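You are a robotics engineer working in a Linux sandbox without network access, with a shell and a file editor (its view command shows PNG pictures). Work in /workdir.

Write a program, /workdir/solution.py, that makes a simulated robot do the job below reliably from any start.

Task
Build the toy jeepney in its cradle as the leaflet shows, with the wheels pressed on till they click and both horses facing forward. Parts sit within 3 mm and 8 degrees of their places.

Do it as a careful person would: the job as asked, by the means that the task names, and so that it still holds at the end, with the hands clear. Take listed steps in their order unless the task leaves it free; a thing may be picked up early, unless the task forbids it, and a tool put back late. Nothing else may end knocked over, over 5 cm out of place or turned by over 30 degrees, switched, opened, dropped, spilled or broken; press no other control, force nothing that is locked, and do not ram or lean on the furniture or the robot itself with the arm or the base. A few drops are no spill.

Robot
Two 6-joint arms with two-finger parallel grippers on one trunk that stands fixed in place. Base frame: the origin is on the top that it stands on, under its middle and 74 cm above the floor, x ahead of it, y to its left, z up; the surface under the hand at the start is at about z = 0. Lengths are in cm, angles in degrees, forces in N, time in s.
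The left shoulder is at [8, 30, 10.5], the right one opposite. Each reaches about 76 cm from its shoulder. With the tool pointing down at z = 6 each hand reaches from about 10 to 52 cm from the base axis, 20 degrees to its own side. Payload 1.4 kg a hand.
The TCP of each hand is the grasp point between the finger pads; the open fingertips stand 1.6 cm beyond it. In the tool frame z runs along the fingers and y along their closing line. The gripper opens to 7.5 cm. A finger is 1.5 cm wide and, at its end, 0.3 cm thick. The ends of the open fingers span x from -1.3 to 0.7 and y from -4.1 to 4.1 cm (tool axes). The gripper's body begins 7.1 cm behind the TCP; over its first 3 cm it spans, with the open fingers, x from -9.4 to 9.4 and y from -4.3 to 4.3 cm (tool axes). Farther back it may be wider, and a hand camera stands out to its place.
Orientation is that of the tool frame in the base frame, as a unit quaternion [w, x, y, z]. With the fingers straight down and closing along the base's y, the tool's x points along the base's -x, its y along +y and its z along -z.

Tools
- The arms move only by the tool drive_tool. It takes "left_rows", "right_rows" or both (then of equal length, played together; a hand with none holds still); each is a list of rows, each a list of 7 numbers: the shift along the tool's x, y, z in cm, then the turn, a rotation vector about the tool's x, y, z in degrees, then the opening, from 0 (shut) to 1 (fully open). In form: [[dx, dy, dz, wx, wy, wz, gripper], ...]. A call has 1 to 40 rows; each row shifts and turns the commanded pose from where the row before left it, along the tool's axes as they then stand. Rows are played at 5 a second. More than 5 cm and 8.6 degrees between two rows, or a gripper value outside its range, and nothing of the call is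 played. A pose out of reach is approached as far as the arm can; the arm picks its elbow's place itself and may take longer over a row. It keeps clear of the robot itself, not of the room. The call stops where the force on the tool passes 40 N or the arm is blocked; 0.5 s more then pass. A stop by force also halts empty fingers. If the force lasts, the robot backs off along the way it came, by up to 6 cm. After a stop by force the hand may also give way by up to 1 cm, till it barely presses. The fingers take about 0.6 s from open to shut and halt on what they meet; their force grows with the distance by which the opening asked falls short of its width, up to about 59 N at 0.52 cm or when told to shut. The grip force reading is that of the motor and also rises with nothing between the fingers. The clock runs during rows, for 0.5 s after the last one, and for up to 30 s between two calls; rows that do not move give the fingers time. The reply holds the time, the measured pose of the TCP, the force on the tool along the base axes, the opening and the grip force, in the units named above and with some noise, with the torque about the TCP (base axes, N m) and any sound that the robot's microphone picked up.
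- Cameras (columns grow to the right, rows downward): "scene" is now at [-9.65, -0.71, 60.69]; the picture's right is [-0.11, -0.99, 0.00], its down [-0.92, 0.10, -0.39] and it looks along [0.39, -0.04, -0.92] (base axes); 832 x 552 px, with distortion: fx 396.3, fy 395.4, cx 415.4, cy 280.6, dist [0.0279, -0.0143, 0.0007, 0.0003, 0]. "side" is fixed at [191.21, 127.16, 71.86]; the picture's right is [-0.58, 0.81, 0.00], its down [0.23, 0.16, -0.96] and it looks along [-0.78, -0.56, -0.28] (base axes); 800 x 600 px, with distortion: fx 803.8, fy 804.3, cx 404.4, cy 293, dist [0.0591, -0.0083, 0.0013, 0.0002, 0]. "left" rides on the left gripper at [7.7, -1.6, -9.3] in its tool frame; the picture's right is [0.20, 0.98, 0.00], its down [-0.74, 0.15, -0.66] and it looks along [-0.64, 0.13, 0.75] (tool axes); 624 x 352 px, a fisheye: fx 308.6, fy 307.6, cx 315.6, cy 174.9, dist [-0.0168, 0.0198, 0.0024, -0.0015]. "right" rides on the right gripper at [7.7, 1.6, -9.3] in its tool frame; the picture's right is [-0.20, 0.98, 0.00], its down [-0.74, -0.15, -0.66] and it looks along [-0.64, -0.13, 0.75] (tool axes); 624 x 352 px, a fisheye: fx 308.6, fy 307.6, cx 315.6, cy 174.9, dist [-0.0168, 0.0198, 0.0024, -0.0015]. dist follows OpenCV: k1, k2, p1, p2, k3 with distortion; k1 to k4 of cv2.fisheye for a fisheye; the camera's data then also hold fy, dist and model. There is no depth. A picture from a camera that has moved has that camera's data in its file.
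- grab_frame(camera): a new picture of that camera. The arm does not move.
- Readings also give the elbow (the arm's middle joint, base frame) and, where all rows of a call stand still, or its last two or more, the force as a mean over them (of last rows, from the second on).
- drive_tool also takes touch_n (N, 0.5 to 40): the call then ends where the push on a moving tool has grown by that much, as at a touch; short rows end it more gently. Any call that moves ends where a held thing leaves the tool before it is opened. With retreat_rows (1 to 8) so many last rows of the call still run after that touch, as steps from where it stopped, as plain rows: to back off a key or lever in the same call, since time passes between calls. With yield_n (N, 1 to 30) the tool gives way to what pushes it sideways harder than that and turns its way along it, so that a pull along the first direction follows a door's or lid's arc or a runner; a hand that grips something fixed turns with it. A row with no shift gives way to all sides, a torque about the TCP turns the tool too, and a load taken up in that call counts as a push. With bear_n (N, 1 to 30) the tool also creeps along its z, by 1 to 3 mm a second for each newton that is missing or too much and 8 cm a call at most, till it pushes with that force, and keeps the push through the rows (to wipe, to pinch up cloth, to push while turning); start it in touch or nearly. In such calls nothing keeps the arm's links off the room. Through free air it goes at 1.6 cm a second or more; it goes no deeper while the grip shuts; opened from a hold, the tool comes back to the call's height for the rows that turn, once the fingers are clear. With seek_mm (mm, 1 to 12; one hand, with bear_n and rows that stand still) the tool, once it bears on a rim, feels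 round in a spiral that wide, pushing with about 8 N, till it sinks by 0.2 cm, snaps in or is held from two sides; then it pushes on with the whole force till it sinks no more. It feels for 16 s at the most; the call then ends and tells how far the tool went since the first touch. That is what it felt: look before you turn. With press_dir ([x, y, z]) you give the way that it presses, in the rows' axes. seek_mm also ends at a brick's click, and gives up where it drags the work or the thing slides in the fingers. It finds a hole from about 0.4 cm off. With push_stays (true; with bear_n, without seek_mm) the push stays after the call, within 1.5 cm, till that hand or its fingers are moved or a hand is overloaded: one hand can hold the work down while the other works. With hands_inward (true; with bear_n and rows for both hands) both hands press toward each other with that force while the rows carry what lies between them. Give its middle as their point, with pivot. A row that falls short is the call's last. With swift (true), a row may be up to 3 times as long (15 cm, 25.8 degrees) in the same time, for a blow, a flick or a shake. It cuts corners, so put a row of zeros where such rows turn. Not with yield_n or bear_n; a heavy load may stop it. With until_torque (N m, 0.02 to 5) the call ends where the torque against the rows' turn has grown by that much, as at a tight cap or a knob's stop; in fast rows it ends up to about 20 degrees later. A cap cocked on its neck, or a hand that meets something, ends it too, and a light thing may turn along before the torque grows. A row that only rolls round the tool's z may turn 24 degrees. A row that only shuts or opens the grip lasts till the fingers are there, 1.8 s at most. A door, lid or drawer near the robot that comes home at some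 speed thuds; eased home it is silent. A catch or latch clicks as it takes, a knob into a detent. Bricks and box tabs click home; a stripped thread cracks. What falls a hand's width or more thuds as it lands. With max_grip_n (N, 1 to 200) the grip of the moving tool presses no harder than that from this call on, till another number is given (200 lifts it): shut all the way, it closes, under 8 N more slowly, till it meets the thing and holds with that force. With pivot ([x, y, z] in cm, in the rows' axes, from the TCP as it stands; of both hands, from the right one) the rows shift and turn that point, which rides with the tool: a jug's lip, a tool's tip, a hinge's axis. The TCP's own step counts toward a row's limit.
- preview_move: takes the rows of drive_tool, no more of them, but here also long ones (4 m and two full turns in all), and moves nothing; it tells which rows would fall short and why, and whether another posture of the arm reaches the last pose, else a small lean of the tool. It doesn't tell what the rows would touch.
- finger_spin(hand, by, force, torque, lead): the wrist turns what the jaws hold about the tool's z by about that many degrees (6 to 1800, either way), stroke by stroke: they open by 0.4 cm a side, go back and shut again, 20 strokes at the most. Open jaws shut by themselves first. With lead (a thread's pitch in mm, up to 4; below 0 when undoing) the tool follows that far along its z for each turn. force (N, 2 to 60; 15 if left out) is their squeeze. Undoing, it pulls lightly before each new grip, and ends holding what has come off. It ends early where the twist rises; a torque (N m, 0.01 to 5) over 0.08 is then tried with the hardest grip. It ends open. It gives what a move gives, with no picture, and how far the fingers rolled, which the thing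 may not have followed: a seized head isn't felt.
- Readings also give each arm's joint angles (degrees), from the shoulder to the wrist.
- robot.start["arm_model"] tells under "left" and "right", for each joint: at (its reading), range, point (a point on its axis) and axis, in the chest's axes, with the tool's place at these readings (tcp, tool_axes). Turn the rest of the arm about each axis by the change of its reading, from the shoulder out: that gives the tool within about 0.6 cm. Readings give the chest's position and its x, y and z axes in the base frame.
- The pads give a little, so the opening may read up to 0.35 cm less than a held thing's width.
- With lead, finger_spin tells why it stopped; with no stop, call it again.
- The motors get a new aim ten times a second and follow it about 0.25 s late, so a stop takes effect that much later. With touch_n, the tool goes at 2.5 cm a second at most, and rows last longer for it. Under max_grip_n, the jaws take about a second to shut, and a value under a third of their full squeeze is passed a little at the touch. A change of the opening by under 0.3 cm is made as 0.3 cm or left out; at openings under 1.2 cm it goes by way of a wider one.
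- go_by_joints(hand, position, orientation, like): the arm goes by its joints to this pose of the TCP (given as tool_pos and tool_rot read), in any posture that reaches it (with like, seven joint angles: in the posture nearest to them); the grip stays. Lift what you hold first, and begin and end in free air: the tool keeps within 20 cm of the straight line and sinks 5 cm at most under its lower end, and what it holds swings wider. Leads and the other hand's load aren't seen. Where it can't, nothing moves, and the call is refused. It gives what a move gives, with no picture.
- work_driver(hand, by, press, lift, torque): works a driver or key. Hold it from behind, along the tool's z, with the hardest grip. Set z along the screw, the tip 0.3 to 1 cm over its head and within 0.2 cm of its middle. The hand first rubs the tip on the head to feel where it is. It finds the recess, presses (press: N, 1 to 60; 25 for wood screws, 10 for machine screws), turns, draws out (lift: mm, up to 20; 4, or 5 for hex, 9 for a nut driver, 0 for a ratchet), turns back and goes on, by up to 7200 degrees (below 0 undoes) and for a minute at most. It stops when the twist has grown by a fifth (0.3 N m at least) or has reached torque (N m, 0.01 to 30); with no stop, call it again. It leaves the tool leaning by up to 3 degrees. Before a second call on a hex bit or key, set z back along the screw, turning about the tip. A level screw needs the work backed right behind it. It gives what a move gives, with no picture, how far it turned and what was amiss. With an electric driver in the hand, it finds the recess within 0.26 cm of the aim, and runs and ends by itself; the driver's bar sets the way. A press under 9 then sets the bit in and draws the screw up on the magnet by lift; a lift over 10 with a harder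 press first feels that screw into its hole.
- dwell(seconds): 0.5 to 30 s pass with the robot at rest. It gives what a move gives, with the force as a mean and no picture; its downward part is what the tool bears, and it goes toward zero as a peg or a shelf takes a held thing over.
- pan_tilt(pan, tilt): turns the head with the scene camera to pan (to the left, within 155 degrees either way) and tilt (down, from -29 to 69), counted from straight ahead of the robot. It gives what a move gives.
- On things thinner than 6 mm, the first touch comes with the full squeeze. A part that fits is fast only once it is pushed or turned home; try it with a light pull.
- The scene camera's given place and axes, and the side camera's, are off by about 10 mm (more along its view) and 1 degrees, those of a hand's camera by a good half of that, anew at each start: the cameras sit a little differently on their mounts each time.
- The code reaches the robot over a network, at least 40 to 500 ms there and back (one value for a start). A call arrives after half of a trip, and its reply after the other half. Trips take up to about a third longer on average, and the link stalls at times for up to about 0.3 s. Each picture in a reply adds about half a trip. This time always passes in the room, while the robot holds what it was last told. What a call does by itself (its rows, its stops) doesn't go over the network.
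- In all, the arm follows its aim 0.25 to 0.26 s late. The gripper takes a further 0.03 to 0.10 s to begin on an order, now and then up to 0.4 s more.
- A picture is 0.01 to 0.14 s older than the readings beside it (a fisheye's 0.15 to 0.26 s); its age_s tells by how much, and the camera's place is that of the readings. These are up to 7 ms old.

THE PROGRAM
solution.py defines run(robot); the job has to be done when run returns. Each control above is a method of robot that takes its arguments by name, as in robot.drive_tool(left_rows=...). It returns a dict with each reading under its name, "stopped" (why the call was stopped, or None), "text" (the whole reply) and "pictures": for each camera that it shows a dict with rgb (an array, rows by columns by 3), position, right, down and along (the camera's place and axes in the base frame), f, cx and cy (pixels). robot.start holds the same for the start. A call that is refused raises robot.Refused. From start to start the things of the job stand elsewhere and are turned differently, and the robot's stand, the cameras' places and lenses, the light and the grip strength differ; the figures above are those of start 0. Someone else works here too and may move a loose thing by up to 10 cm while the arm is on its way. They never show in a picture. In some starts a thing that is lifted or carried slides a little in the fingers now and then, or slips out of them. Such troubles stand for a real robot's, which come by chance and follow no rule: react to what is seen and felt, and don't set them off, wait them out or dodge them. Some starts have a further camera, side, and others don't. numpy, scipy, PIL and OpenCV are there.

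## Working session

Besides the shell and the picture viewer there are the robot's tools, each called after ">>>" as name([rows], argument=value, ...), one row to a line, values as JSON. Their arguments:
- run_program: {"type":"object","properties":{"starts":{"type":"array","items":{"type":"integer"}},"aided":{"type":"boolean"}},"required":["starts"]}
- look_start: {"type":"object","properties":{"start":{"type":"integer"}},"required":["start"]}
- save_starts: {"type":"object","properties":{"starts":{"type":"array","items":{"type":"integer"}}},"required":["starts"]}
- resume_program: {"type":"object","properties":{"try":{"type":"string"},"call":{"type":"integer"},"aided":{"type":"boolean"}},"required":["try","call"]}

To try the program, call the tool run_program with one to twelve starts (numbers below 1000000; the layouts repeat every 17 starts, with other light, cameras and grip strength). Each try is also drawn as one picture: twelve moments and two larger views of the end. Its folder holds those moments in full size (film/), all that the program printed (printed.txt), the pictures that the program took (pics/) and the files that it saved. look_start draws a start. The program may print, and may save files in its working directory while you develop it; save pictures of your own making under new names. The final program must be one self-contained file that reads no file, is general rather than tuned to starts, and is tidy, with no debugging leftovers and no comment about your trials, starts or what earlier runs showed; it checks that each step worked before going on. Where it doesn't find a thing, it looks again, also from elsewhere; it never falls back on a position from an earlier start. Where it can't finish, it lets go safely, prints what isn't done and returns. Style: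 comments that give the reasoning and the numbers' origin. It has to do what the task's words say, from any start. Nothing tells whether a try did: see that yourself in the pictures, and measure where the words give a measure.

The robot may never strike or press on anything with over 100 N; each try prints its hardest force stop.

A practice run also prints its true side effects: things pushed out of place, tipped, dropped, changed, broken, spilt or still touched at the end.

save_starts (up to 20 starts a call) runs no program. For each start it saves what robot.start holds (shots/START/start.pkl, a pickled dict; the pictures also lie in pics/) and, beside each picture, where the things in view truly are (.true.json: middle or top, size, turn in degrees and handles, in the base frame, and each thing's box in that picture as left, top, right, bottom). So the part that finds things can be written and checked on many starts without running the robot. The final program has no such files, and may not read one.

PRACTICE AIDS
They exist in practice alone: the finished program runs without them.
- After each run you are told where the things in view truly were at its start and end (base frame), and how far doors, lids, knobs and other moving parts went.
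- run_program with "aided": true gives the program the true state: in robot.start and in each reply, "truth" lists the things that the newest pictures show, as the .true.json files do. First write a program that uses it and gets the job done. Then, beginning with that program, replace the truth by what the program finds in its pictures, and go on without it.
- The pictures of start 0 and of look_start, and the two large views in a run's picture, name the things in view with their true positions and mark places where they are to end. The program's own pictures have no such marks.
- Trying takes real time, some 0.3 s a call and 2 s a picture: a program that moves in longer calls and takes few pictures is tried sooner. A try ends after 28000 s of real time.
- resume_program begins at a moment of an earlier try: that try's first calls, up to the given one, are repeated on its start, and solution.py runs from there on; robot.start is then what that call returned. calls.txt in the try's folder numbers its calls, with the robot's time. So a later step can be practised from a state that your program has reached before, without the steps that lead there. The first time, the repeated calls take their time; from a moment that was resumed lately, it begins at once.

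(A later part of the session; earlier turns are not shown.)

```bash
cd /workdir; cat src/n_builder.py
```

```text
# ----------------------------------------------------------------------------------------------
# The work.
# ----------------------------------------------------------------------------------------------
JUST_GRIPPED = spread((0.06, 0.03, 0.05), (0.7, 1.5, 0.7))
CARRIED = spread((0.05, 0.005, 0.04), (0.1, 1, 0.1))
TOUCHED = spread((0.06, 0.06, 0), (0, 0, 0.4))      # the play of the chassis in its cradle
PECKS = 15          # a part mostly goes in at the first or second
JEEPNEY_BODY = Shape([box(-5.7, 12.3, -4.3, 4.3, 4, 12.1, ANY), box(-4.2, 8.6, -2.6, 2.6, 12, 14, ANY)])
WALLS = ("windscreen", "panel")     # what the roof lies on
BOARD_SLIDE = 3.5   # cm; well within the 5 cm that count as out of place
EASY_REACH = 62     # cm from an arm's foot; a grip reaches 68 cm at most, and then only at a slant


def foot_of(part):
    """Half the length and width of a part's underside."""
    return np.abs(part.shape.solids[0][0][:, :2]).max(0)


def as_left(part):
    """The doubt about a part that has been let go of: it may lean, or rest on a rim with one end."""
    return spread((0.15, 0.15, 0.22), (*np.minimum(0.25 / foot_of(part)[::-1] / DEG, 3.5), 1.5))


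class Builder(Scout):
    def __init__(self, robot):
        super().__init__(robot)
        self.seats, self.built = dict(self.steps()), set()
        self.failed, self.dragged, self.drawn, self.nudged = [], collections.defaultdict(list), False, False

    # ---- Taking a part ----

    def sight(self, arm, part):
        """Makes sure that the part, and the board that it may be in, are where they were."""
        before, found = part.pose, self.look(arm, part)
        for thing in part.chain:
            if found[thing] is False and thing is not self.chassis:
                thing.lost = True
                raise Setback(f"the {thing.kind} is not where it was")
        if np.linalg.norm(untwist(inv(before) @ part.pose) / spread(2.5, 25)) > 1:
            raise Setback(f"the {part.kind} has been moved")

    def approach(self, arm, part, aim, opening):
        """Goes to the pose aim(), which follows the part. A part that may have been moved or is
        known only roughly is first looked at from higher up."""
        doubt = np.trace(self.world.belief.doubt(self.world.belief.between(arm.hand, part)[1])[:3, :3])
        if part.holder is None or doubt > 0.4 ** 2:
            for higher in (shift(5 * UP) @ aim(), shift(2 * UP) @ aim() @ shift(0, 0, -5)):
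                q, room = arm.hand.posture(higher)
                if room > 0 and Space(self.world, arm.hand, max(opening, 4)).clearance(q)[0] > 1:
                    arm.travel(q, max(opening, 4))
                    self.sight(arm, part)
                    break
        q, room = arm.hand.posture(aim())
        if room < -1 * DEG:
            raise Setback("out of reach")
        arm.travel(q, opening)
        self.sight(arm, part)

    def grip(self, move):
        arm, part, opening = self.arms[move.hand], move.part, move.opening

        def aim(back=0):
            return part.pose @ move.grip @ move.skew @ shift(0, 0, -back)
        self.approach(arm, part, lambda: arm.stood_off(aim()), opening)
        arm.settle(arm.stood_off(aim()), 0.6)
        arm.glide(aim(STAND_OFF / 2))
        self.sight(arm, part)
        arm.settle(aim(STAND_OFF / 2), 0.3)
        if arm.glide(aim(), 0.7) or arm.miss(aim()) > 0.8:
            arm.glide(arm.stood_off(aim()))
            raise Setback(f"something is in the way of the {part.kind}")
        arm.open_to(0)
        trace("gripped", self, arm, move)
        # The pads give a little. A horse that is taken lengthwise may be met at its tail or its rump.
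        if abs(arm.width - move.width + 0.1) > (0.6 if part.kind == "horse" and move.width > 1 else 0.4):
            arm.let_go(opening)
            part.loosen(NUDGED[0])
            part.lost = not self.look(arm, part)[part]
            raise Setback(f"the fingers did not close on the {part.kind}")
        arm.held_width = arm.width
        askew = spread((0.15, 0, 0.15), (0, 4, 0)) * np.linalg.norm(rotvec(move.skew[:3, :3])) / (15 * DEG)
        part.gripped_by(arm.hand, move.grip, JUST_GRIPPED + askew)
        if np.linalg.norm(arm.force) > 9:
            arm.relax()

    def pick(self, move):
        arm, part, holder = self.arms[move.hand], move.part, move.part.holder
        self.grip(move)
        if part.kind == "windscreen" and holder is self.boards[1] and not self.drawn:
            self.drawn = self.draw_board(arm, holder)
        arm.glide(shift(LIFT) @ arm.hand.pose, 0.5)
        self.look(arm, part)

    def draw_board(self, arm, board):
        """The horse at the far end of the left board may be within reach only of a skewed grip. If so,
        the board is slid nearer by the windscreen, which is gripped but still in its slot."""
        world, start, middle, horse = self.world, board.local, board.pose[:3, 3], self.stock[1][3]
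        space, way = Space(world, arm.hand, arm.width, [arm.load, board]), unit((arm.hand.links.foot - middle) * (1, 1, 0))

        def slide(share, veer, yaw):
            return shift(middle + share * BOARD_SLIDE * rot(veer * DEG * UP) @ way) @ flat(0, 0, share * yaw * DEG) @ shift(-middle)

        def is_free(*how):
            path = np.array([slide(share, *how) for share in (0.4, 0.7, 1)])
            q, room = arm.hand.postures(np.array([*path, shift(LIFT) @ path[-1]]) @ arm.hand.pose)
            skin = np.vstack([apply(T @ start, board.shape.skin) for T in path])
            return room.min() > 2 * DEG and space.clearance(q).min() > 0.3 and gaps(skin, np.zeros(len(skin)), space.bodies).min() > 0.8

        def cost_of_horse(T):
            board.local = T @ start
            cost, board.local = Planner(world, horse, [arm.load]).take.min(), start
            return min(cost, 20)
        as_it_is = cost_of_horse(np.eye(4)) if horse.known and horse.holder is board else 0
        options = [(cost_of_horse(slide(1, *how)), how) for how in itertools.product((0, -25, -50, 25), (0, -10, 10))
                   if as_it_is > 2.3 and is_free(*how)]
        trace("board", as_it_is, np.array([(cost, *how) for cost, how in sorted(options)[:3]]))
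        if not options or min(options)[0] > as_it_is - 0.5:
            return False
        before = arm.hand.pose
        arm.glide(slide(1, *min(options)[1]) @ before, 0.4)
        moved_by = arm.hand.pose @ inv(before)
        board.local = flat(*apply(moved_by, middle)[:2], yaw_of(moved_by)) @ shift(-middle * (1, 1, 0)) @ start
        board.loosen(spread((0.35, 0.35, 0), (0, 0, 2.5)))      # the slot has play
        return True

    def drag(self, part):
        """Draws a far part nearer, pressing on its edge with about 5 N, or first clears the way for
        that. False if there is no call for it, or no means."""
        place, skin = part.pose[:3, 3], apply(part.pose, part.shape.skin)
        hand = min(self.arms, key=lambda hand: np.linalg.norm(hand.links.foot - place))
        if part.holder is not None or np.linalg.norm(hand.links.foot - place) < EASY_REACH or len(self.dragged[part]) > 5:
            return False
        gain, touch, pull = plan_drag(self.world, hand, part, self.dragged[part])
        way = unit(hand.links.foot - place)
        blockers = [thing for cm in range(2, 8) for thing in self.waiting(part)
                    if gaps(skin + cm * way, np.zeros(len(skin)), [(thing.shape, thing.pose)]).min() < 0.8]
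        if gain < 3.5 and blockers and (self.clear_away(blockers[0], [place, place + 6 * way]) or self.drag(blockers[0])):
            return True
        if not gain:
            return False
        arm = self.use(hand)
        self.dragged[part].append(touch[:3, 3])
        trace("drag", gain, (part.pose @ touch)[:3, 3], pull, untwist(touch))
        self.approach(arm, part, lambda: shift(2.5 * UP + 1.5 * unit(pull)) @ part.pose @ touch, 0)
        arm.glide(shift(0.8 * UP) @ part.pose @ touch)
        self.sight(arm, part)
        arm.settle(shift(0.6 * UP) @ part.pose @ touch, 0.2)
        down = arm.line_to(part.pose @ touch, 0.4)
        along = arm.line_to(shift(pull) @ part.pose @ touch, 0.6, down[-1])
        up = arm.line_to(shift(pull + 3 * UP) @ part.pose @ touch, 1.0, along[-1])
        arm.play(down + [arm.leading(T, -5 * UP) for T in down[-1:] * 3 + along] + up)
        part.local, part.lost = shift(pull) @ part.local, True
        return True

    # ---- Setting it down ----

    def turned_to_suit(self, arm, seat):
        """The seat, with the held part turned the way that suits the hand best; None if none does."""
        part = arm.load
        turns = same_looking_turns(part.kind)
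        cost = pose_costs(Space(self.world, arm.hand, OPEN, [part], other_parked=True),
                          seat_pose(seat) @ turns @ inv(part.local), arm.width + SPARE_TO_LEAVE, way_out_of(seat), 1)
        return seat._replace(local=seat.local @ turns[cost.argmin()]) if np.isfinite(cost.min()) else None

    def place(self, arm, seat):
        """Brings the held part into the seat, looking and feeling; it is still held at the end."""
        part, seating = arm.load, Seating(arm, seat)
        watch = [part] + [seat.holder] * (seat.holder is not None)
        q, room = arm.hand.postures(np.array([shift(up * UP) @ seating.aim(gap)
                                              for gap, up in ((seating.above + 0.7, 0.8), (1.5, 3), (1.5, 0))]))
        arm.travel(q[np.argmax(np.minimum(Space(self.world, arm.hand, arm.width).clearance(q), 0.4) - (room < 0))])
        part.loosen(CARRIED)
        self.look(arm, *watch)
        arm.glide(seating.aim(seating.above), 0.6)
        if seat.holder is None:
            seating.lower(-0.8)     # till it meets the table, whose height is known less well than a seat's
            return
        for _ in range(PECKS // 3):
            self.look(arm, *watch)
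            seating.hover()
            if any(seating.peck() for _ in range(3)):
                return
            arm.play(seating.lifted())
            part.loosen(CARRIED)
            seat.holder.loosen(TOUCHED)
        raise Misfit(f"the {part.kind} does not go into its place")

    def release(self, arm, seat):
        """Lets go, draws back, and tells whether the part sits in its seat."""
        part, clicked = arm.load, abs(way_out_of(seat) @ UP) < 0.5
        if seat.holder is None:
            part.hand_to(None, spread((0.1, 0.1, 0.15), 2))
        else:
            part.put(seat.holder, seat.local, IN_SLOT if clicked else as_left(part))
            seat.holder.loosen(TOUCHED)
        arm.let_go(arm.width + SPARE_TO_LEAVE + 0.1)
        if clicked:
            self.look(arm)
            return True
        return self.sits(part, seat, arm.shoot())

    def sits(self, part, seat, shot):
        """Whether the part stands in its seat. If this picture leaves a doubt, more are taken, of its
        broad side. The roof's place along the body shows only from there."""
        eyes, seen = [], False
        for k in range(3):
            seen |= bool(self.study(shot, part)[part])
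            trace("left", self, part, seat)
            if seen and (seat.holder is None or ((k or part is not self.roof) and self.gauge(part, seat, 1.5 * (k < 2)))):
                return True
            if k < 2:
                eyes.append(shot.hand.camera.pose[:3, 3])
                shot = self.view(apply(part.pose, part.shape.centre), [part], eyes, part.pose[:3, foot_of(part).argmin()])
        part.lost = not seen
        return False

    def gauge(self, part, seat, sigmas):
        """Whether the part is upright with all its foot down, by so many sigmas; a corner on a rim
        would be 0.74 cm up. Slots keep most parts within the tolerance. Nothing does so for the roof,
        and it carries the sign, so it has to be laid nearer."""
        T, rows = self.world.belief.between(seat.holder, part)
        home = max(seat.local @ same_looking_turns(part.kind), key=lambda X: np.sum(X[:3, :3] * T[:3, :3]))
        step, aside = untwist(inv(home) @ T), (apply(inv(home) @ T, part.shape.centre) - part.shape.centre)[:2]
        corners = [(*foot_of(part) * signs, 0) for signs in itertools.product(SIDES, SIDES)]
        gauges = np.vstack([np.c_[np.tile(UP, (4, 1)), np.cross(corners, UP)] / 0.37, np.eye(6)[3:] / (7 * DEG)])
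        doubt = np.sqrt(self.world.belief.doubt(gauges @ rows).diagonal())
        off_place = np.linalg.norm(aside) / 0.21 if part is self.roof and part not in self.built else np.abs(aside).max() / 0.27
        trace("corners", gauges @ step, "|", doubt, "|", aside)
        if max(off_place, *np.abs(gauges @ step) + sigmas * doubt) > 1:
            return False
        part.put(seat.holder, home @ flat(step[0], step[1], step[5]), IN_SLOT)
        return True

    # ---- The steps ----

    def carry_out(self, move):
        """Makes a move; gives the seat in which the part then sits."""
        trace("move", self, move)
        arm, part, seat = self.use(move.hand), move.part, move.seat
        self.failed.append(move)        # until it has worked
        roof_again = part is self.roof and part.holder is seat.holder is self.chassis
        # The panels lean freely, so the roof can slip aside with them. They would fall over if it
        # were lifted off; so the first try is to draw it back as it lies.
        self.nudged = roof_again and not self.nudged and \
            np.abs(untwist(inv(seat.local) @ part.local)[2:] / spread(0.2, (3, 1.2, 5))[2:]).max() < 1
        if self.nudged:
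            self.grip(move)
            self.look(arm, part, seat.holder)
            seating = Seating(arm, seat)
            seating.centre(seating.aim(seating.short + 0.05))
        else:
            if arm.load is not part:
                self.pick(move)
            if roof_again:
                self.failed.pop()
                raise Misfit("the roof does not lie right on the walls")
            seat = self.turned_to_suit(arm, seat)
            if seat is None:
                raise Setback(f"the {part.kind} sits in the fingers otherwise than planned")
            self.place(arm, seat)
        if not self.release(arm, seat):
            raise Setback(f"the {part.kind} does not sit right")
        self.failed.pop()
        return move.seat

    def waiting(self, besides):
        """The parts that are not yet built in."""
        return [thing for thing in self.world.things if thing.known and thing.kind in FACES and thing is not besides
                and thing.holder in (None, *self.boards.values())]

    def clear_away(self, part, places):
        """Makes a move that takes the part away from these places, or else gives False."""
        move = Planner(self.world, part, keep_off=places, failed=self.failed).to_stop()
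        if np.isfinite(move.cost):
            self.carry_out(move)
        return np.isfinite(move.cost)

    def fetch_early(self, part):
        """The jeepney's body will be in the way of a hand that reaches low over it. A part that
        would then be hard to take is moved now to where it won't be."""
        for _ in range(3):
            with contextlib.suppress(Setback):
                self.take_stock(part.chain)
                now = Planner(self.world, part, failed=self.failed)
                with self.world.fence([(JEEPNEY_BODY, self.chassis.pose)]):
                    later = Planner(self.world, part)
                    trace("early", part.kind, now.take.min(), later.take.min())
                    if later.take.min() < max(2.3, now.take.min() + 1):
                        return
                    later.take, later.skew, later.opening = now.take, now.skew, now.opening
                    move = later.to_stop()
                if np.isfinite(move.cost):
                    self.carry_out(move)
                return

    def in_the_way(self, part, seat):
        """The waiting part, nearest first, without which this one could be taken and set in place."""
        places = np.array([part.pose[:3, 3], seat_pose(seat)[:3, 3]])

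        def distance(thing):
            return cKDTree(apply(thing.pose, thing.shape.skin)).query(places)[0].min()
        near = sorted((thing for thing in self.waiting(part) if distance(thing) < 16), key=distance)

        def possible(without):
            planner = Planner(self.world, part, without)
            return np.isfinite(planner.take.min() + planner.leaves(seat).min())
        if near and not possible(()) and possible(near):
            return next((thing for thing in near if possible([thing])), near[0])
        return None

    def take_stock(self, needed):
        for thing in self.world.things:
            if not thing.known and all(link.known for link in thing.chain[:-1]):
                if thing in needed or thing not in self.missing:
                    self.search(thing)
                if thing in needed and not thing.known:
                    raise Impasse(f"the {thing.kind} was not found")

    def advance(self, part, seat):
        """Does the next thing that brings the part nearer to its seat. True once it sits there."""
        held, places = self.left.load or self.right.load, [seat_pose(seat)[:3, 3], part.pose[:3, 3]]
        covers = [thing for thing in (self.sign, self.roof) if part.kind in WALLS and self.chassis in thing.chain[:-1]]
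        if held in (None, part) and not covers:
            planner = Planner(self.world, part, failed=self.failed)
            if planner.take.min() > 6 and self.drag(part):
                return False
            move = planner.next_move(seat)
            if np.isfinite(move.cost):
                return self.carry_out(move).local is seat.local
        other = held or next(iter(covers), None) or self.in_the_way(part, seat)
        self.built.discard(other)
        if not (other and (self.clear_away(other, places) or self.drag(other))):
            part.lost = held is None
            raise Impasse(f"there is no way to bring the {part.kind} to its place")
        return False

    def mount(self, part):
        """Gives up after many tries, or when no plan is found thrice, with a fresh look in between.
        The parts next to the seat are checked after a misfit, and whenever the roof is to cover them."""
        seat, reason, impasses, in_doubt = self.seats[part], "it took too many moves", 0, part is self.roof
        for _ in range(20):
            try:
                if not (self.left.load or self.right.load):
                    self.take_stock(part.chain + seat.holder.chain)
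                if in_doubt and part.holder is not self.chassis:
                    self.make_good(self.neighbours(part))
                    in_doubt = False
                elif self.advance(part, seat):
                    self.built.add(part)
                    return
            except Setback as setback:
                reason = str(setback)
                trace("SETBACK", reason)
                impasses += isinstance(setback, Impasse)
                if impasses == 3:
                    break
                in_doubt |= isinstance(setback, Misfit) or (part is self.roof and part.holder is self.chassis)
        raise Defeat(reason)

    def neighbours(self, part):
        """The parts built in next to this one's seat. Wheels can't shift once they have clicked."""
        skin = apply(seat_pose(self.seats[part]), part.shape.skin)
        return [other for other, seat in self.seats.items() if other in self.built and other.kind != "wheel"
                and gaps(skin, np.zeros(len(skin)), [(other.shape, seat_pose(seat))]).min() < 0.7]

    def still_sits(self, part):
        seat = self.seats[part]
        if part in self.built and part.known:
            part.loosen(as_left(part))
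            for _ in range(3):
                with contextlib.suppress(Setback):
                    return self.sits(part, seat, self.view(apply(part.pose, part.shape.centre), [part]))
        return False

    def make_good(self, parts):
        """Looks at these parts again, and sets right what later steps have disturbed, until all pass.
        The roof hides too much of the walls to judge them; but if it lies right, they stand right."""
        for _ in range(8):
            shown = [part for part in parts if part.kind not in WALLS or self.roof.holder is not self.chassis]
            for part in self.built.intersection(shown):     # lest they mislead as landmarks
                part.loosen(as_left(part))
            wrong = next((part for part in shown if not self.still_sits(part)), None)
            if wrong is None:
                return
            trace("WRONG", wrong.kind)
            self.built.discard(wrong)
            self.mount(wrong)
        raise Defeat("the parts keep getting disturbed")

    def clear_hands(self):
        """Sets down what is still held, and parks the arms."""
        for arm, _ in itertools.product(self.arms.values(), range(3)):
            with contextlib.suppress(Setback):
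                if arm.load:
                    self.clear_away(arm.load, [])
                if np.abs(arm.q - arm.hand.parking).max() > 0.1:
                    arm.travel(arm.hand.parking)

    def steps(self):
        """The leaflet's steps: each part with its seat."""
        def on(holder, x, y, z):
            return Seat(holder, shift(x, y, z), LIFT)
        chassis, stock = self.chassis, self.stock
        steps = [(stock[side][k], Seat(chassis, flat(x, side * 5.05, (1 - side) * np.pi / 2, AXLE_Z), np.array([0, side * 1.5, 0])))
                 for side in (1, -1) for k, x in enumerate(AXLES_X)]
        steps += [(bench, on(chassis, 5.7, side * 1.95, DECK)) for bench, side in zip(self.benches, SIDES)]
        steps += [(stock[1][4], on(chassis, -4.39, 0, DECK)), (self.bonnet, on(chassis, -8.76, 0, DECK))]
        steps += [(stock[side][2], on(chassis, 4.19, side * 3.55, DECK)) for side in SIDES]
        steps += [(self.roof, on(chassis, 3.3, 0, 10.41)), (self.sign, on(self.roof, -7.08, 0, 1.16))]
        return steps + [(stock[side][3], on(self.bonnet, -1.79, side * 1.6, 3.31)) for side in SIDES]


def run(robot):
    builder = Builder(robot)
    parts = list(builder.seats)
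    builder.survey()
    try:
        for part in parts:
            trace("step", builder, parts.index(part))
            if part is parts[8]:        # the first panel
                for small in parts[-3:]:
                    builder.fetch_early(small)
            builder.mount(part)
        # All but wheels and benches stand loosely where the hand has gone on working.
        trace("step", builder, 14)
        builder.make_good(parts[6:])
        print("The jeepney is built.")
    except Defeat as defeat:
        left = ", ".join(part.kind for part in parts if part not in builder.built)
        print(f"Stopped, as {defeat}. Not in place: {left or 'none, but the last check was not finished'}.")
    builder.clear_hands()
```

```bash
cd /workdir; cat src/h_arm.py src/i_grips.py; cat /tmp/glides.txt | awk '{print $4,$5,$6,$7,$8}' | sort | awk '{k=$1" "$3; n[k]++; if($5>m[k])m[k]=$5} END{for(k in n)print k,n[k],m[k]}'
```

```text
# ----------------------------------------------------------------------------------------------
# Driving an arm.
# ----------------------------------------------------------------------------------------------
STAND_OFF = 4.5     # cm along the fingers from which a grip is begun, and to which the hand leaves


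class Setback(Exception):
    """A step did not work out; the caller looks again and makes a new plan."""


class Impasse(Setback):
    """There is no plan to be made."""


class Misfit(Setback):
    """A part does not go into its seat."""


class Defeat(Exception):
    """A step has been tried often enough; the work ends."""


def between_poses(A, B, cm, degrees):
    """Poses from A (left out) to B in a straight line, in steps no greater than these."""
    step = untwist(inv(A) @ B)
    count = int(max(np.linalg.norm(step[:3]) / cm, np.linalg.norm(step[3:]) / (degrees * DEG))) + 1
    return [A @ twist(step * (k + 1) / count) for k in range(count)]


class Arm:
    """Rows move the commanded pose, which is not read back: it is reckoned here."""
    GIVE = np.array([0.2, 0.2, 0.2, 3.0, 3.0, 3.0]) * DEG / 100     # how the joints yield, per N cm

    def __init__(self, robot, world, hand):
        self.robot, self.world, self.hand, self.name = robot, world, hand, hand.name
        self.clicks = 0
        self.read(robot.start)
        self.command, self.opening, self.held_width = self.reading, OPEN, 0

    def read(self, reply):
        self.reply, self.reading = reply, quaternion_pose(reply, self.name)
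        self.q, self.width = self.hand.links.inverse(self.reading)[0][0], reply[self.name + "_width"]
        self.clicks += "heard: snap" in reply["text"]
        self.to_present()

    def to_present(self):
        self.hand.stand_at(self.q, self.width)

    @property
    def load(self):
        return next((thing for thing in self.world.things if thing.known and thing.holder is self.hand), None)

    @property
    def force(self):
        return np.array(self.reply[self.name + "_ft_force"])

    @property
    def lead(self):
        """The step from the reading to the command; it makes up for the joints' sag and friction."""
        return untwist(inv(self.reading) @ self.command)

    def in_free_air(self):
        """Here the lead is small. If it seems great, a stop has put the reckoning off."""
        if np.linalg.norm(self.lead / spread(1.5, 3)) > 1:
            self.command = self.reading

    def play(self, poses):
        """One row for each pose (of the readings), and a row at rest. True if it was cut short."""
        path = [self.command]
        for T in [*poses, None]:
            path += between_poses(path[-1], path[-1] if T is None else T, 4.95, 8.5)
        steps = [untwist(inv(A) @ B) for A, B in zip(path, path[1:])]
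        rows = [[*map(float, np.r_[step[:3], step[3:] / DEG]), float(self.opening / OPEN)] for step in steps]
        for k in range(0, len(rows), 40):
            try:
                self.read(self.robot.drive_tool(**{self.name + "_rows": rows[k:k + 40]}))
            except self.robot.Refused as refusal:
                raise Setback(f"a move was refused ({refusal})") from refusal
            stopped = self.reply["stopped"] or "out of reach" in self.reply["text"]
            self.command = self.reading if stopped else path[min(k + 40, len(rows))]
            trace("play", self, rows[k:k + 40], {})
            if self.load and self.width < self.held_width / 2:
                self.load.fall()
                raise Setback("a part slipped out of the fingers")
            if stopped:
                return True
        return False

    def open_to(self, width):
        self.opening = min(width, OPEN)
        self.play([self.command])

    def command_for(self, T, lead):
        q, room = self.hand.posture(T)
        if room < -2 * DEG:
            raise Setback("out of reach")
        return self.hand.links.forward(q)[0][0] @ twist(lead)

    def line_to(self, T, pace, start=None):
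        """Commands that lead straight to a true pose at `pace` cm a row, keeping the present lead."""
        return between_poses(self.command if start is None else start, self.command_for(T, self.lead), pace, 4 * pace)

    def glide(self, T, pace=1.0):
        return self.play(self.line_to(T, pace))

    def stood_off(self, T):
        """The pose drawn back along the fingers, as far as the joints allow."""
        poses = [T @ shift(0, 0, -share * STAND_OFF) for share in (1, 0.75, 0.5)]
        return next((X for X in poses if self.hand.posture(X)[1] > 0.5 * DEG), poses[-1])

    def let_go(self, width):
        """Opens and draws back. A row that only opens lasts till the fingers are open."""
        self.opening = min(width, OPEN)
        self.play([self.command, *self.line_to(self.stood_off(self.hand.pose), 0.8)])

    def miss(self, T):
        """How far (cm) the fingers are from a true pose; a turn counts at 5 cm of lever."""
        step = untwist(inv(self.hand.pose) @ T)
        return np.linalg.norm(step[:3]) + 5 * np.linalg.norm(step[3:])

    def settle(self, T, within=0.08):
        """Friction leaves the arm up to 2 mm short; a second or third go makes that up."""
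        for _ in range(3):
            if self.miss(T) > within and self.glide(T):
                raise Setback("the arm was stopped")

    def leading(self, command, force, step=np.zeros(6)):
        """The command, changed so that the pads push harder by `force` (N, base axes) and the tool
        makes a small `step`. The wrist yields by some 10 degrees under 25 N: it has to lead by that."""
        links, force = self.hand.links, self.reading[:3, :3].T @ force
        by_joint = links.jacobian(self.q)
        lead = np.linalg.solve(by_joint, step) + self.GIVE * (by_joint.T @ np.r_[force, np.cross(PAD, force)])
        return links.forward(links.inverse(command)[0][0] + lead)[0][0]

    def lean(self, newtons, way, unloaded):
        """Pushes with this force along `way`, and brings the tool back to the line and the attitude
        of the reading `unloaded`. One call gets most of the way there."""
        gone = (apply(self.reading, PAD) - apply(unloaded, PAD)) @ way
        more = (newtons + way @ self.force) * way
        goal = self.leading(self.command, more, untwist(inv(self.reading) @ shift(gone * way) @ unloaded))
        return self.play(between_poses(self.command, goal, 0.7, 2.5))

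    def relax(self):
        """Takes the command's lead back, so that the tool no longer pushes."""
        self.play(between_poses(self.command, self.reading, 1.6, 5))

    def travel(self, goal, opening=None):
        """Goes to a posture by a free way, the slower the nearer it passes things. Until its camera
        has seen the work, an arm may be 1.5 cm off; so the way is to be wider than that if it can."""
        space = Space(self.world, self.hand, max(self.width, opening or 0))
        found = space.route(self.q, goal, 2.5) or space.route(self.q, goal, 1.2) or space.route(self.q, goal, 0.4)
        if found is None:
            raise Setback("no free way")
        q, clear = found
        T = self.hand.links.forward(q)[0]
        lengths = np.linalg.norm(np.diff(T[:, :3, 3], axis=0), axis=1)
        angles = Rotation.from_matrix(T[:-1, :3, :3].transpose(0, 2, 1) @ T[1:, :3, :3]).magnitude()
        pace = np.clip(0.3 + 0.2 * np.minimum(clear[:-1], clear[1:]), 0.3, 1)
        rows = np.r_[0, np.cumsum(np.maximum(lengths / 4.6, angles / (7.8 * DEG)) / pace + 1e-6)]
        marks = np.linspace(0, rows[-1], int(rows[-1]) + 2)[1:]
        self.opening = self.opening if opening is None else min(opening, OPEN)
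        if self.play(self.hand.links.forward(np.stack([np.interp(marks, rows, joint) for joint in q.T], 1))[0]):
            raise Setback("the arm was stopped")
        self.in_free_air()

    def shoot(self):
        self.in_free_air()
        reply = self.robot.grab_frame(camera=self.name)
        self.clicks += "heard: snap" in reply["text"]
        return Shot(self.hand, self.q, self.width, View(reply["pictures"][self.name], self.hand.tints))


# ----------------------------------------------------------------------------------------------
# Grips. A grip is the tool's pose in a part's frame. Grips that differ only by a turn under
# which the part looks the same form a family: any member may take it and any other set it down.
# ----------------------------------------------------------------------------------------------
def off_centre(spot, axis, offsets, cost):
    """Spots to either side, for a part that lies flat: the tips then stay above the table. They
    stand 0.7 cm beyond the spot, and 1 cm at a slant."""
    return [(np.add(spot, side * by * np.eye(3)[axis]), cost + by) for side in SIDES for by in offsets]


# Per kind: closing axis, width there, and pairs of (where the pads go, extra cost).
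FACES = {
    "wheel": [(0, 4.36, [((0, 0.15, 0), 0), *off_centre((0, 0, 0), 1, [0.5], 0.5)])],
    "bench": [(1, 1.5, [((0, 0, 1.8), 0), ((-2.2, 0, 1.8), 0.5), ((-4.2, 0, 1.8), 1.5), ((-3.5, 0, 0.9), 2)])],
    "bonnet": [(1, 5.46, [((0, 0, 2.2), 0), ((-2, 0, 2.3), 0.7), ((2, 0, 2.3), 0.7)])],
    "roof": [(1, 3.86, [((1.3, 0, 2.15), 0), ((-1.2, 0, 2.15), 0.3)])],
    "panel": [(1, 0.66, [((x, 0, 5.0), (x / 5) ** 2) for x in (0, -3.6, 3.6, -6.6, 6.6)])],
    "windscreen": [(0, 0.66, [((0, y, 5.0), abs(y) / 4) for y in (0, -2.3, 2.3)]), (1, 6.06, [((0, 0, 4.6), 0.8)])],
    "sign": [(0, 0.66, [((0, 0, 1.7), 0)]), (1, 5.12, [((0, 0, 1.7), 0.8)])],
    "horse": [(1, 0.58, [((-0.05, 0, 1.95), 0), ((-0.9, 0, 2.6), 1.0), ((0.7, 0, 2.2), 1.2)])],
}
# More of them for a part that has tumbled.
EDGES = {
    "bench": [(2, 2.12, off_centre((-3.5, 0, 1.06), 1, [0.35], 2) + off_centre((0, 0, 1.06), 1, [0.35], 1.5))],
    "panel": [(2, 6.17, off_centre((-4.5, 0, 3.08), 1, [0.55, 0.8], 2.5) + off_centre((4.5, 0, 3.08), 1, [0.55, 0.8], 2.5))],
    "windscreen": [(1, 6.06, off_centre((0, 0, 3.2), 0, [0.55, 0.8], 2.5))],
    "sign": [(1, 5.12, off_centre((0, 0, 1.7), 0, [0.55, 0.8], 2.5))],
    "horse": [(0, 2.47, off_centre((0.18, 0, 1.7), 1, [0.55, 0.8], 4))],
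}
SPARE_TO_TAKE, SPARE_TO_LEAVE = 1.2, 0.7    # cm that the fingers open beyond the part's width
LIFT = 1.5 * UP     # frees a part from any slot or peg, with 0.7 cm to spare

# A place for a part: its pose in a holder's frame (None: the table), the shift that frees it,
# and the turn with which the part is held there before it is let go of.
Seat = collections.namedtuple("Seat", "holder local way_out slant", defaults=[np.eye(4)])


def seat_pose(seat):
    return (seat.local if seat.holder is None else seat.holder.pose @ seat.local) @ seat.slant


def way_out_of(seat):
    return seat.way_out if seat.holder is None else seat.holder.pose[:3, :3] @ seat.way_out


def same_looking_turns(kind):
    if kind == "wheel":
        return np.array([pose(rot([0, a, 0])) for a in np.arange(0, 360, 15) * DEG])
    return np.array([np.eye(4)] + [flat(0, 0, np.pi)] * (kind in ("bench", "sign")))


@functools.lru_cache(maxsize=None)
def grips_on(kind, tumbled):
    """Rows of (pose, width, extra cost), for every tilt at which the hand keeps clear of the part."""
    rows = []
    for (axis, width, spots), sign in itertools.product(FACES[kind] + EDGES.get(kind, []) * tumbled, SIDES):
        closing, fingers = sign * np.eye(3)[axis], np.eye(3)[axis - 1]
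        balls = hand_balls(round(min(width + 0.6, OPEN), 1), 0)
        for (spot, cost), tilt in itertools.product(spots, np.arange(0, 360, 10) * DEG):
            T = pose(np.c_[np.cross(closing, fingers), closing, fingers] @ rot([0, tilt, 0]), spot) @ shift(-PAD)
            if (SHAPES[kind].distance(apply(T, balls[:, :3])) > balls[:, 3] - 0.05).all():
                rows.append((T, width, cost))
    return rows


class Grips:
    """All grips on a part, family after family; if it is in a hand, that grip comes first."""

    def __init__(self, part):
        rows = [(inv(part.local), part.holder.width, 0)] if isinstance(part.holder, Hand) else []
        poses, widths, costs = map(np.array, zip(*rows, *grips_on(part.kind, part.tumbled)))
        turns = same_looking_turns(part.kind)
        self.size, self.pose = len(turns), (turns @ poses[:, None]).reshape(-1, 4, 4)
        self.width, self.cost = np.repeat(widths, self.size), np.repeat(costs, self.size)

    def keep_clear_of(self, riders):
        """Makes those grips dear at which the hand would touch what stands on the part."""
        for rider, k in itertools.product(riders, range(len(self.pose))):
            balls = hand_balls(round(min(self.width[k] + SPARE_TO_TAKE, OPEN), 1), 0)
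            self.cost[k] += 20 * (gaps(apply(self.pose[k], balls[:, :3]), balls[:, 3], [(rider.shape, rider.local)]).min() < 0.3)

    def best_in_family(self, costs):
        """For each grip (last axis), the least cost among the members of its family."""
        return np.repeat(costs.reshape(*costs.shape[:-1], -1, self.size).min(-1), self.size, axis=-1)


def skewed(X, lean, turn, below):
    """For tool poses X, the step that leans the closing line and turns it about the upright, about
    points that lie `below` the pads."""
    up, steps = X[:, 2, :3], np.tile(np.eye(4), (len(X), 1, 1))
    leaned, pivot = Rotation.from_rotvec(lean * DEG * np.cross(up, (0, 1, 0))), PAD - below[:, None] * up
    turned = Rotation.from_rotvec(turn * DEG * up) * leaned
    steps[:, :3, :3], steps[:, :3, 3] = turned.as_matrix(), pivot - turned.apply(pivot)
    return steps


def straddles(shape, T, opening):
    """Whether the open fingers can come to the pose T, in a part's frame, without touching it."""
    balls = hand_balls(round(opening, 1), 0)
    balls = np.vstack([balls[balls[:, 2] > -5] - (0, 0, back, 0) for back in (0, 1.5)])
    return (shape.distance(apply(T, balls[:, :3])) - balls[:, 3]).min() > 0.2


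def pose_costs(space, X, openings, way_out, slack=0):
    """The cost (inf: impossible) of working at tool poses X: the hand has to come and go along its
    fingers at that opening, and to make the shift `way_out`. Upright and roomy is cheap.
    With `slack` at 1, the margins that the joints' limits and the hand's balls have are given up."""
    cost, openings = np.full(len(X), np.inf), np.minimum(np.broadcast_to(openings, len(X)), OPEN)
    hand, possible = space.hand, X[:, 2, 2] < -0.3
    for space.width in np.unique(openings[possible]):
        i = np.flatnonzero(possible & (openings == space.width))
        clear, room = np.full(len(X), FAR), np.full(len(X), np.inf)
        for back, out in ((0, 0), (STAND_OFF / 2, 0), (0, 1), (STAND_OFF, 0)):
            q, to_limits = hand.postures(shift(out * way_out) @ X[i] @ shift(0, 0, -back))
            room[i] = np.minimum(room[i], to_limits)
            if back < STAND_OFF:        # at a pinch, half the stand-off will do
                i, q = (array[to_limits > (1 - 1.5 * slack) * DEG] for array in (i, q))
            if len(i):
                clear[i] = np.minimum(clear[i], space.clearance(q))
            i = i[clear[i] > -0.15 * slack]
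        cost[i] = 2 * (np.arccos(np.clip(-X[i, 2, 2], -1, 1)) ** 2 + ramp(room[i], 12 * DEG, 0) ** 2 +
                       ramp(clear[i], 0.6, 0) ** 2)
    return cost
settle drag 1 0.09
settle grip 8 0.52
drag advance 1 0.33
place carry_out 6 0.29
lower place 5 0.30
lower go_home 1 0.07
grip pick 13 1.28
draw_board pick 1 0.85
settle hover 9 0.25
pick carry_out 6 0.70
```

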